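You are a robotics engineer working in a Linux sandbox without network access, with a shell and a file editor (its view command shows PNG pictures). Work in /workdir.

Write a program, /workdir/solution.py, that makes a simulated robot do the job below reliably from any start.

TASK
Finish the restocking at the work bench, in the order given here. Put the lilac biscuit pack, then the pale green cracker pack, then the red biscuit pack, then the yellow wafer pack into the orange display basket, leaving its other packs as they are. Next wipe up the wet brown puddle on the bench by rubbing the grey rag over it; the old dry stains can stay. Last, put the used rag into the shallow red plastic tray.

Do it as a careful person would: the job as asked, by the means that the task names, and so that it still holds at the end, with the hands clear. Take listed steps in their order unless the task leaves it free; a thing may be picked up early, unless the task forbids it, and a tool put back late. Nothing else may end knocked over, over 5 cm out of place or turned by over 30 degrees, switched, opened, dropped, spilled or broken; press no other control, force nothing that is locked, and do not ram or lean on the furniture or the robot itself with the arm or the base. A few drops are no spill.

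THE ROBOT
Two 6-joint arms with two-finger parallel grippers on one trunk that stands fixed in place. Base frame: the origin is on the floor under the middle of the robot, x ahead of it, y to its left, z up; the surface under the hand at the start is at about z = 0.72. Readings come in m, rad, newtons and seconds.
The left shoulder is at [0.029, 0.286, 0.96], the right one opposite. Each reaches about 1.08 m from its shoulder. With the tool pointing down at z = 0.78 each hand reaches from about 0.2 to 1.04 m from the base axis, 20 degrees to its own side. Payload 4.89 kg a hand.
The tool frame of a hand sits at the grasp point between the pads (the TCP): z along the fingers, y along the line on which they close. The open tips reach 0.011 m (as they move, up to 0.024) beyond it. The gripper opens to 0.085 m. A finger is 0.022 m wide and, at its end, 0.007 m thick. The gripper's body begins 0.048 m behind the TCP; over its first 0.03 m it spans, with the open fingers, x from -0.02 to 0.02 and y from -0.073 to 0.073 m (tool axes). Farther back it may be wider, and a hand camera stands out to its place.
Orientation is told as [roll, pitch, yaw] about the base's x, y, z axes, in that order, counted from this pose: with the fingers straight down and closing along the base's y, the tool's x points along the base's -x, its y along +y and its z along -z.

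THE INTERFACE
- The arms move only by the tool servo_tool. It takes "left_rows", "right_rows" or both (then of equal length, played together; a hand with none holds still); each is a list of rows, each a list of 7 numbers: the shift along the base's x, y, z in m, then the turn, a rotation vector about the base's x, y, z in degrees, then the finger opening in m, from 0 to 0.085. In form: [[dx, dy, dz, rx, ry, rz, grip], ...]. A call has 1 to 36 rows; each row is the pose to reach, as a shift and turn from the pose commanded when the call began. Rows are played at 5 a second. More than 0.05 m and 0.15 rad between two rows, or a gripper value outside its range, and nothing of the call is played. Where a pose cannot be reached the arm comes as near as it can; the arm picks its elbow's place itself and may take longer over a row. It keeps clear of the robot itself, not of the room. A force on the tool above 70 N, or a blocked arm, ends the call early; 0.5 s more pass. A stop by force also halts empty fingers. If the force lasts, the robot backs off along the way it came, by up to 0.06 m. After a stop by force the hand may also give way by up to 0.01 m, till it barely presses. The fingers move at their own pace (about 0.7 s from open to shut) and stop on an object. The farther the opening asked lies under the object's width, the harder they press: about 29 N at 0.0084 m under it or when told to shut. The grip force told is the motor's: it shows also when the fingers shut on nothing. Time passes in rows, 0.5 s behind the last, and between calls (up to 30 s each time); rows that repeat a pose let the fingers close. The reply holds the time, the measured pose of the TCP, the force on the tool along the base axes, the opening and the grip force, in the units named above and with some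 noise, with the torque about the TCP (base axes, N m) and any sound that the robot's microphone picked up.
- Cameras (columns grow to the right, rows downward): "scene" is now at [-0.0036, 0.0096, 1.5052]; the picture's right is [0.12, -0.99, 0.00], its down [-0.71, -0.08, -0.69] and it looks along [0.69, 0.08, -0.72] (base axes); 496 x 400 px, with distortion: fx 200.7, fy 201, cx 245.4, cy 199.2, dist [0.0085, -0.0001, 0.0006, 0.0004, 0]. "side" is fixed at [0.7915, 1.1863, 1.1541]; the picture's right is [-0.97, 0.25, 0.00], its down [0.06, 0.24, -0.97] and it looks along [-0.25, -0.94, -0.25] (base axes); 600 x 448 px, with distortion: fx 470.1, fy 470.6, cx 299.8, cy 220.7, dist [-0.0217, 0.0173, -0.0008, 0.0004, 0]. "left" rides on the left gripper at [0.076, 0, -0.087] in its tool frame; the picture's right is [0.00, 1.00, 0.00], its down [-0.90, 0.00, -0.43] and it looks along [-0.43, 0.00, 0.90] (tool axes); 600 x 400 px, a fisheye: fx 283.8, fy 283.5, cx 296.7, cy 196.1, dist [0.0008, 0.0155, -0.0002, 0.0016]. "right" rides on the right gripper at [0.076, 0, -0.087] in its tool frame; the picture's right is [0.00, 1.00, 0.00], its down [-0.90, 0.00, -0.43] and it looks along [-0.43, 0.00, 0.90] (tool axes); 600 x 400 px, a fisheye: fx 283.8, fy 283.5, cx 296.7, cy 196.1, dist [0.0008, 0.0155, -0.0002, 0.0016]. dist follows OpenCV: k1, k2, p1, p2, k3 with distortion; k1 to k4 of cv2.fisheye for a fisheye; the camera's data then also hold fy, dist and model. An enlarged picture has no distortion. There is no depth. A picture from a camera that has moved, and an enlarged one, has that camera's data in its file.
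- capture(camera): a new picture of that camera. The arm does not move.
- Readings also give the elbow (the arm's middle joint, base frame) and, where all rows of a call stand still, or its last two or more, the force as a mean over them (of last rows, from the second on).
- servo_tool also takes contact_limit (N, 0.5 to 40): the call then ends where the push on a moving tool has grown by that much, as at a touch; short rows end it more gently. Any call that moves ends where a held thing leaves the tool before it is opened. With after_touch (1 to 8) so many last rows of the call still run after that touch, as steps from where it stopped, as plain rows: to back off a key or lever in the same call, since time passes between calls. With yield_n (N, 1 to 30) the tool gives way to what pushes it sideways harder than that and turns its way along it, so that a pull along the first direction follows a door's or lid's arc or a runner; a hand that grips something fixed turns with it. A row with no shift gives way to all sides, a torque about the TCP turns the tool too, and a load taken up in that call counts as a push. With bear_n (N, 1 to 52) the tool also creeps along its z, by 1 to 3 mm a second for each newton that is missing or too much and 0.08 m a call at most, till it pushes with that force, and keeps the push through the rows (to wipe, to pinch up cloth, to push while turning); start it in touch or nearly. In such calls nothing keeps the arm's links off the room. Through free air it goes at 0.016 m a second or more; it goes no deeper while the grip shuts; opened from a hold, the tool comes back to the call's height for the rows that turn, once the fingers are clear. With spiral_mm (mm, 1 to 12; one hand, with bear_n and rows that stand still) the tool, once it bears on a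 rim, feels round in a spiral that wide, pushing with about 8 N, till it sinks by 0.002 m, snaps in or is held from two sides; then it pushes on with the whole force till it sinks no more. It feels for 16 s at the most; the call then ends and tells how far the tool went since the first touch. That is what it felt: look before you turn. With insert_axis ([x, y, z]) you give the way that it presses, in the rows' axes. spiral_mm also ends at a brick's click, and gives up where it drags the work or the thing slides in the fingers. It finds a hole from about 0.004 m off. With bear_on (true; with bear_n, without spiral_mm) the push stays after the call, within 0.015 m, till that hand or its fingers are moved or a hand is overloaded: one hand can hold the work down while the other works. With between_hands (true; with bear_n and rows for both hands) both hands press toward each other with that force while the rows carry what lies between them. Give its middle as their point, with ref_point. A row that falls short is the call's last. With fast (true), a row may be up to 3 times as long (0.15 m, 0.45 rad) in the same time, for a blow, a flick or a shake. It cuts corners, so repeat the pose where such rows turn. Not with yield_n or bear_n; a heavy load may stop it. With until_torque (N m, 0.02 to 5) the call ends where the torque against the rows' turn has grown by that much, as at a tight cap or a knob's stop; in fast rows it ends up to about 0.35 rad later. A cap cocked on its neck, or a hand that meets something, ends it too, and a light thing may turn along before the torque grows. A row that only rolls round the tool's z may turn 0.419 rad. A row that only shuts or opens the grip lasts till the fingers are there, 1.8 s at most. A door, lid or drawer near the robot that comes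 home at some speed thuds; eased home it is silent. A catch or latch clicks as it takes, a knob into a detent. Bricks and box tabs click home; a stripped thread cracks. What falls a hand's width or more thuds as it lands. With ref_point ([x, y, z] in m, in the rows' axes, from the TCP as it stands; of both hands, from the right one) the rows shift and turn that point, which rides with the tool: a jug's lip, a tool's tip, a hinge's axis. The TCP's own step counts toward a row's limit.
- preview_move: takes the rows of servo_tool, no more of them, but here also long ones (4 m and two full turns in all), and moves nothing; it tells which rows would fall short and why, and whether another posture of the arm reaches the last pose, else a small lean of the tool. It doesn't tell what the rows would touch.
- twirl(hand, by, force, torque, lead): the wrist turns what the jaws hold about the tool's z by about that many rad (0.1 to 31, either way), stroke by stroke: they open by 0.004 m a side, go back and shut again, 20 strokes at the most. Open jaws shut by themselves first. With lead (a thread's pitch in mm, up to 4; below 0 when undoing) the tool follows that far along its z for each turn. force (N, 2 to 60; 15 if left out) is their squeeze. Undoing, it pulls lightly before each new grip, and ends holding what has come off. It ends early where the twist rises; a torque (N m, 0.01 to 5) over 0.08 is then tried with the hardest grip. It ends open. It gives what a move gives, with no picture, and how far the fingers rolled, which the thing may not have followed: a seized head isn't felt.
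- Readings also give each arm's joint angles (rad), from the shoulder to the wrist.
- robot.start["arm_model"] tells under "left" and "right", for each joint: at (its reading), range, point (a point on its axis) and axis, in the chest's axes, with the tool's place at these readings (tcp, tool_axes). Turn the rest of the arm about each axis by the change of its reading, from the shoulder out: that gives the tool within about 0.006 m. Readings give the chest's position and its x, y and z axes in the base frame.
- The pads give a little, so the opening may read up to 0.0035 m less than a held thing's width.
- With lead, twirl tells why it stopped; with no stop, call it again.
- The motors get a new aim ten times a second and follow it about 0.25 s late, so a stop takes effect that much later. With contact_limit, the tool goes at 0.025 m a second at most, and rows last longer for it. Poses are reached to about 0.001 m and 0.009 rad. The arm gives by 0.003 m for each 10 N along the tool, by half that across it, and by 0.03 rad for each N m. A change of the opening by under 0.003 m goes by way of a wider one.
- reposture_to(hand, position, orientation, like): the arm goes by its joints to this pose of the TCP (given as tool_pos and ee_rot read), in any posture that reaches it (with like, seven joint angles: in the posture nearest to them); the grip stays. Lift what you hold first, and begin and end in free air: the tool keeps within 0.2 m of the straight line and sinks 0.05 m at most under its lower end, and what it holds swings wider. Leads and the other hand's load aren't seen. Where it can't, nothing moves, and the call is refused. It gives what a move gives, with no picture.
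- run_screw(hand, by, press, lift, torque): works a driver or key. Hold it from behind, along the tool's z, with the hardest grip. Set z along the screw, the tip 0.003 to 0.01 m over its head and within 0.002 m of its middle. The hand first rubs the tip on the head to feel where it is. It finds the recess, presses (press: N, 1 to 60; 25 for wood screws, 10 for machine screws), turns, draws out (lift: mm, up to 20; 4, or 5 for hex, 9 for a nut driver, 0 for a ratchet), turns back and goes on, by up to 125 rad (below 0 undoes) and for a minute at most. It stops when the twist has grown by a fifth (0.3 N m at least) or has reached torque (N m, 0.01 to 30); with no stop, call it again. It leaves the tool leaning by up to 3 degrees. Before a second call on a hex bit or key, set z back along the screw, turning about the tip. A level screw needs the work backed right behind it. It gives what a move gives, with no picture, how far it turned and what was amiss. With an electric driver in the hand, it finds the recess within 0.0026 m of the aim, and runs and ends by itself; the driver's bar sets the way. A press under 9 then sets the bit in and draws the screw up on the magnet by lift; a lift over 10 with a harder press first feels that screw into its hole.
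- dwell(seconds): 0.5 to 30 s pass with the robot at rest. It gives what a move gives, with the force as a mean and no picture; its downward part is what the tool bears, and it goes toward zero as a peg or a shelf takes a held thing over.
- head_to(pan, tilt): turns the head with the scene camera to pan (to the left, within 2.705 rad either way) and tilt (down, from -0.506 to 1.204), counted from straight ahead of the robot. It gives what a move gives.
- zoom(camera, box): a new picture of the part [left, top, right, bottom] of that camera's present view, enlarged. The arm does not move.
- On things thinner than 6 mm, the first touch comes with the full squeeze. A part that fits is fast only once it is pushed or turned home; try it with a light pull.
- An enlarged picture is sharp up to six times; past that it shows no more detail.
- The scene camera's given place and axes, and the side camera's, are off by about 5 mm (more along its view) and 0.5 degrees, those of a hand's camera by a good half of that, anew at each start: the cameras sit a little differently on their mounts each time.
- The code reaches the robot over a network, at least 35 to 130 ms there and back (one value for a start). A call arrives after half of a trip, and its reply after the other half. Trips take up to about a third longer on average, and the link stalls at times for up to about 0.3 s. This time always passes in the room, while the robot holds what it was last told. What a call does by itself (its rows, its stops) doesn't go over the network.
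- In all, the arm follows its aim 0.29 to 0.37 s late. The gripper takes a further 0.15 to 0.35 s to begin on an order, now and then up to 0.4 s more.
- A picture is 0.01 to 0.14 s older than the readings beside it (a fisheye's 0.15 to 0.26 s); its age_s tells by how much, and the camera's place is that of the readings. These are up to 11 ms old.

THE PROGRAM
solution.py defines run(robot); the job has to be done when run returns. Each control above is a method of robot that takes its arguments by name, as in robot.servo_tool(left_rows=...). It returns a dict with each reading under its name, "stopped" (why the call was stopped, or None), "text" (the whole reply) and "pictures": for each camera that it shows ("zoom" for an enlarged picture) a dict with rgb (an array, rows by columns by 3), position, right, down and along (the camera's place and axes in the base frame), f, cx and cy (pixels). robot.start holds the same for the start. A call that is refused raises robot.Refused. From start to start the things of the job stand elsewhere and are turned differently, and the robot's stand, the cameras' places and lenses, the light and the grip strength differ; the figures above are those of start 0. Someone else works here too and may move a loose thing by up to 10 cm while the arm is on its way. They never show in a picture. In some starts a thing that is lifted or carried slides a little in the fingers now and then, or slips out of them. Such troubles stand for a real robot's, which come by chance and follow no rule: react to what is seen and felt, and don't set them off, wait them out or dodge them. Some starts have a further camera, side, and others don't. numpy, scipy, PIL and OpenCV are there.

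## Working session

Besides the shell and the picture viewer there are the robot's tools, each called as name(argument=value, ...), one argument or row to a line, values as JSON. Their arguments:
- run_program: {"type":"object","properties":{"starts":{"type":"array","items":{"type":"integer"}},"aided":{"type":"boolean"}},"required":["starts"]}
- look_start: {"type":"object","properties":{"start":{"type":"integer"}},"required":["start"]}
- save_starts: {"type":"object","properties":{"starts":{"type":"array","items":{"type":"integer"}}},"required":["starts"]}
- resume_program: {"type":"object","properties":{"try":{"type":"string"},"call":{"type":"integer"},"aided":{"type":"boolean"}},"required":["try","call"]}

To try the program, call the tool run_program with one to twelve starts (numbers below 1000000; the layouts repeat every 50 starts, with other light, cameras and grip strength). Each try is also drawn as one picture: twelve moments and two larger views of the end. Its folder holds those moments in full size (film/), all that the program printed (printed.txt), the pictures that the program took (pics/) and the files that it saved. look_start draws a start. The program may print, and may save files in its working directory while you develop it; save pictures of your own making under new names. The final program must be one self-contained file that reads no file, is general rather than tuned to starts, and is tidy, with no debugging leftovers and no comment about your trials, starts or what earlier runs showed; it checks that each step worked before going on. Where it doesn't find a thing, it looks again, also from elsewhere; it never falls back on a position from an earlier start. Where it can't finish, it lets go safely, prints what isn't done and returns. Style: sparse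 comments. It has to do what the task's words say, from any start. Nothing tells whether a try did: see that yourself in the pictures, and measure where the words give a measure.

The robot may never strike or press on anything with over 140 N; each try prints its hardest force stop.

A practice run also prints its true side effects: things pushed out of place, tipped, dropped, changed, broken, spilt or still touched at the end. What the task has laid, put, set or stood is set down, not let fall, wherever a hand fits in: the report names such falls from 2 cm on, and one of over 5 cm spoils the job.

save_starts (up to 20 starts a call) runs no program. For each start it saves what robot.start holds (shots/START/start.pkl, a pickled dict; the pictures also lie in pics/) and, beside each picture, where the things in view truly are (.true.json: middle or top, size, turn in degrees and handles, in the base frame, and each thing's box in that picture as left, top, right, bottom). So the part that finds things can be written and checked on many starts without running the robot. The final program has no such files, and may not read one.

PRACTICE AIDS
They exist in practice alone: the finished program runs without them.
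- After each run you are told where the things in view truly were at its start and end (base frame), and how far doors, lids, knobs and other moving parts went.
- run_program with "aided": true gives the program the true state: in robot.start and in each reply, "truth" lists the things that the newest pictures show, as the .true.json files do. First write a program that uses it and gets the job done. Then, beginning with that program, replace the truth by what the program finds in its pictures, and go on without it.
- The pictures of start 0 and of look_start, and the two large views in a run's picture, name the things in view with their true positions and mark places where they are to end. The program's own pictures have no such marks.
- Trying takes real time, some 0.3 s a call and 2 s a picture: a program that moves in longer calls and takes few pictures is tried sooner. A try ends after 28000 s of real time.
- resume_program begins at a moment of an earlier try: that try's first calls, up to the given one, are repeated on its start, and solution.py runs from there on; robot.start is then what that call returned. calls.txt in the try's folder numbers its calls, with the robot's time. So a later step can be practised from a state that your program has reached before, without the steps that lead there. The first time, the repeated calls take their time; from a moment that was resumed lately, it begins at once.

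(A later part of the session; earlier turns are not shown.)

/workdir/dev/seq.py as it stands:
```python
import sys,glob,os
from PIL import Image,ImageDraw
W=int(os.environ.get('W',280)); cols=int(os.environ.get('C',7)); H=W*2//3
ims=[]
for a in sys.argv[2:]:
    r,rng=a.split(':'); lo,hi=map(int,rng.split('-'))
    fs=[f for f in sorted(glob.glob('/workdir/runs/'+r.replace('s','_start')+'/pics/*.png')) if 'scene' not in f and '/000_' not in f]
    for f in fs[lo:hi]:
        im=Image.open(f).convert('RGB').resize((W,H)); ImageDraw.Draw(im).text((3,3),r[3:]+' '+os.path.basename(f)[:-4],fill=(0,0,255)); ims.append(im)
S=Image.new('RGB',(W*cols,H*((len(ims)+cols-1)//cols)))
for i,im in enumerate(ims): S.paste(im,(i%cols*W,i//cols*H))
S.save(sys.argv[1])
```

View /workdir/runs/035_start42/film.png

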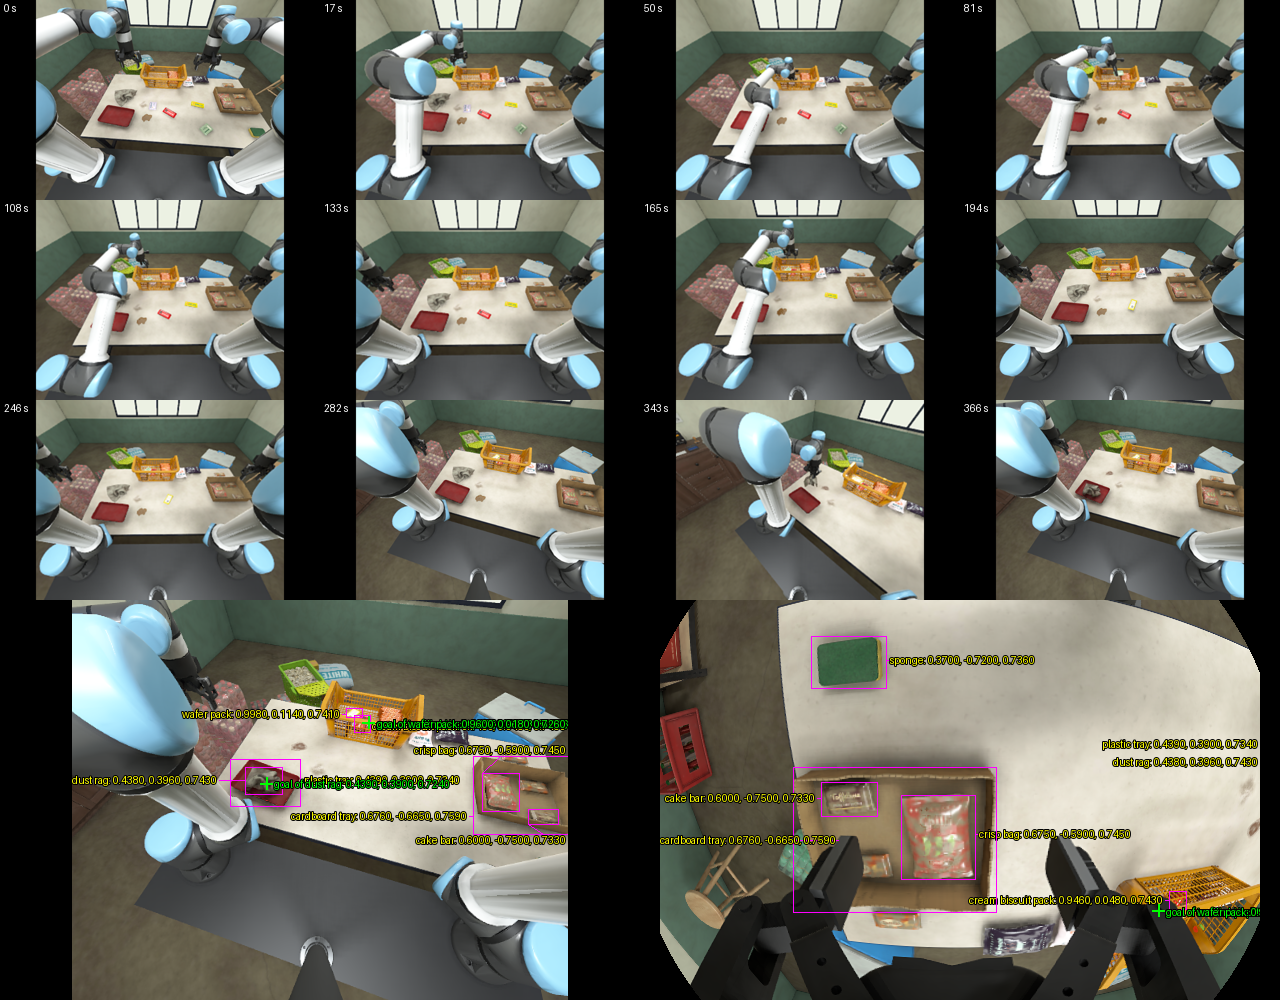

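```bash
cd /workdir/dev && C=6 W=320 python3 seq.py /tmp/b.png 034s203:7-19 034s206:11-17 034s224:12-18 034s233:3-9
```

```text
(no output)
```

View /tmp/b.png

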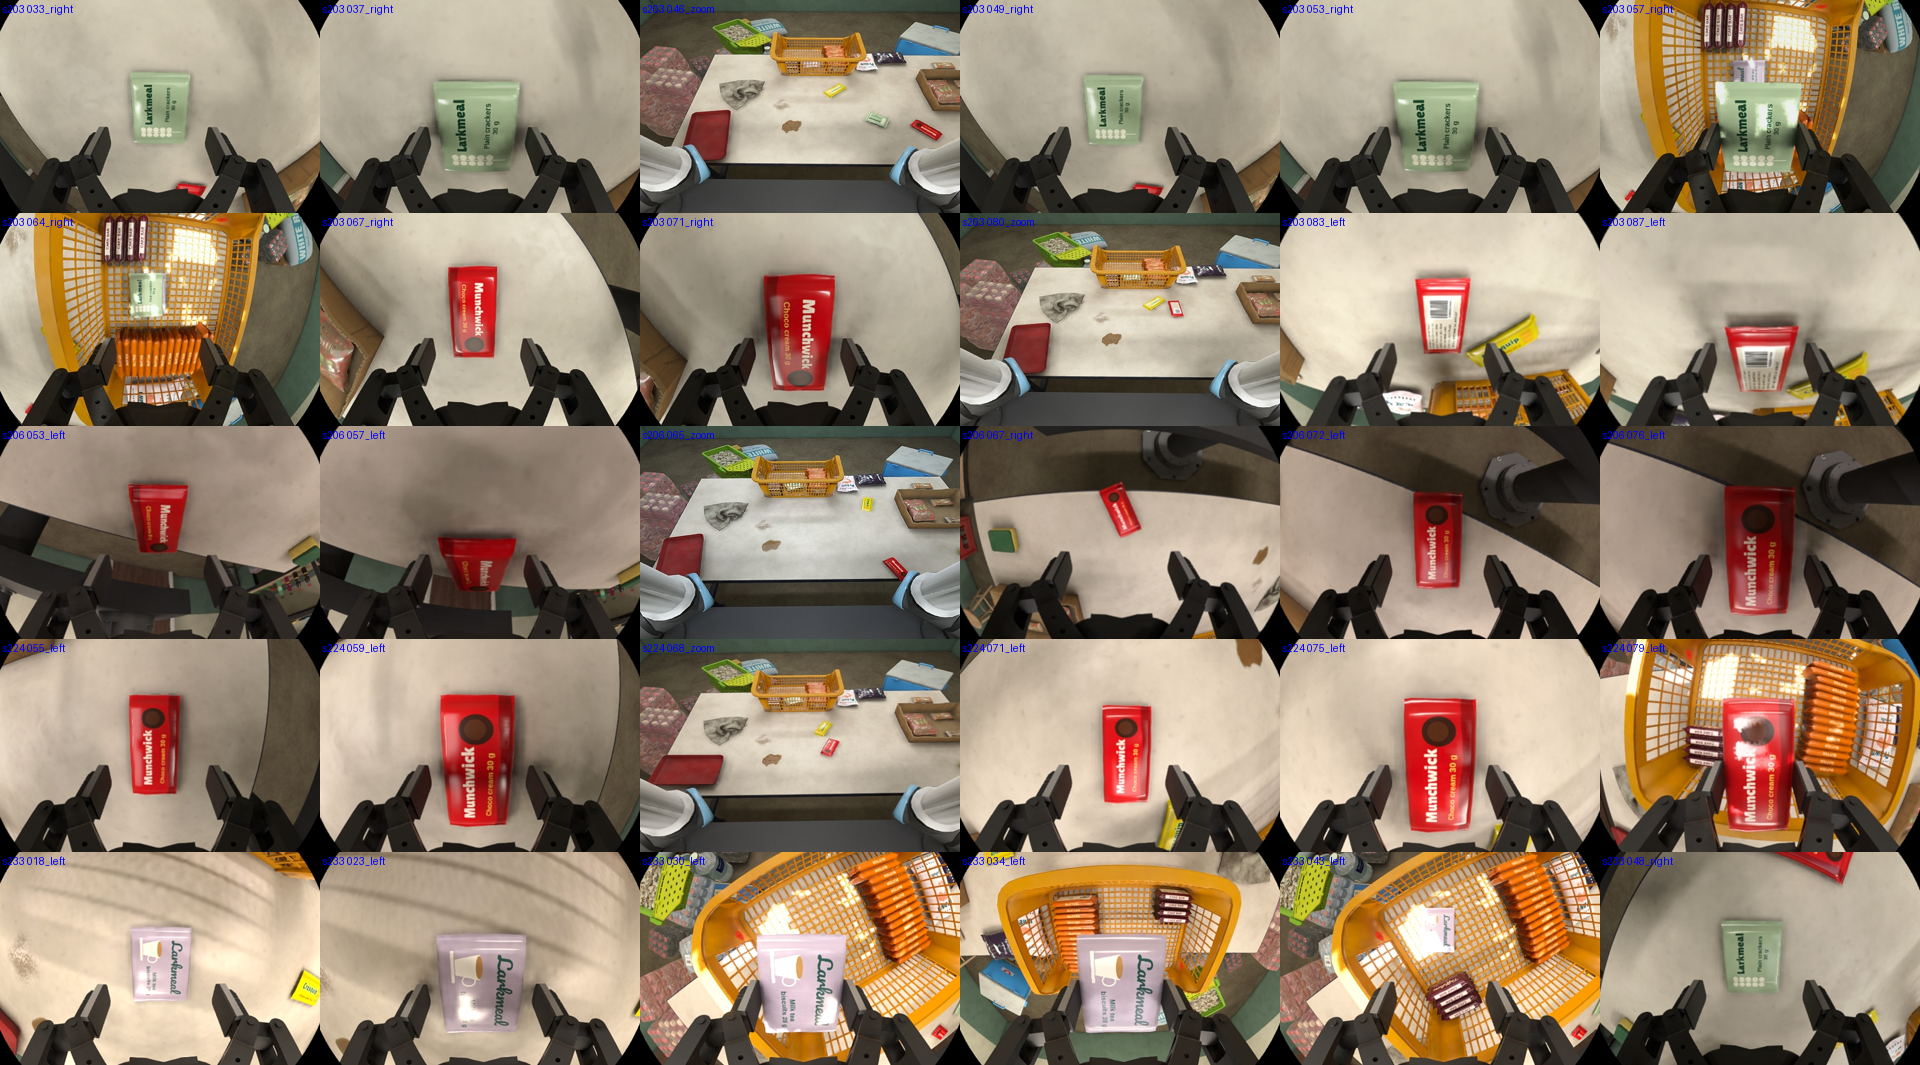

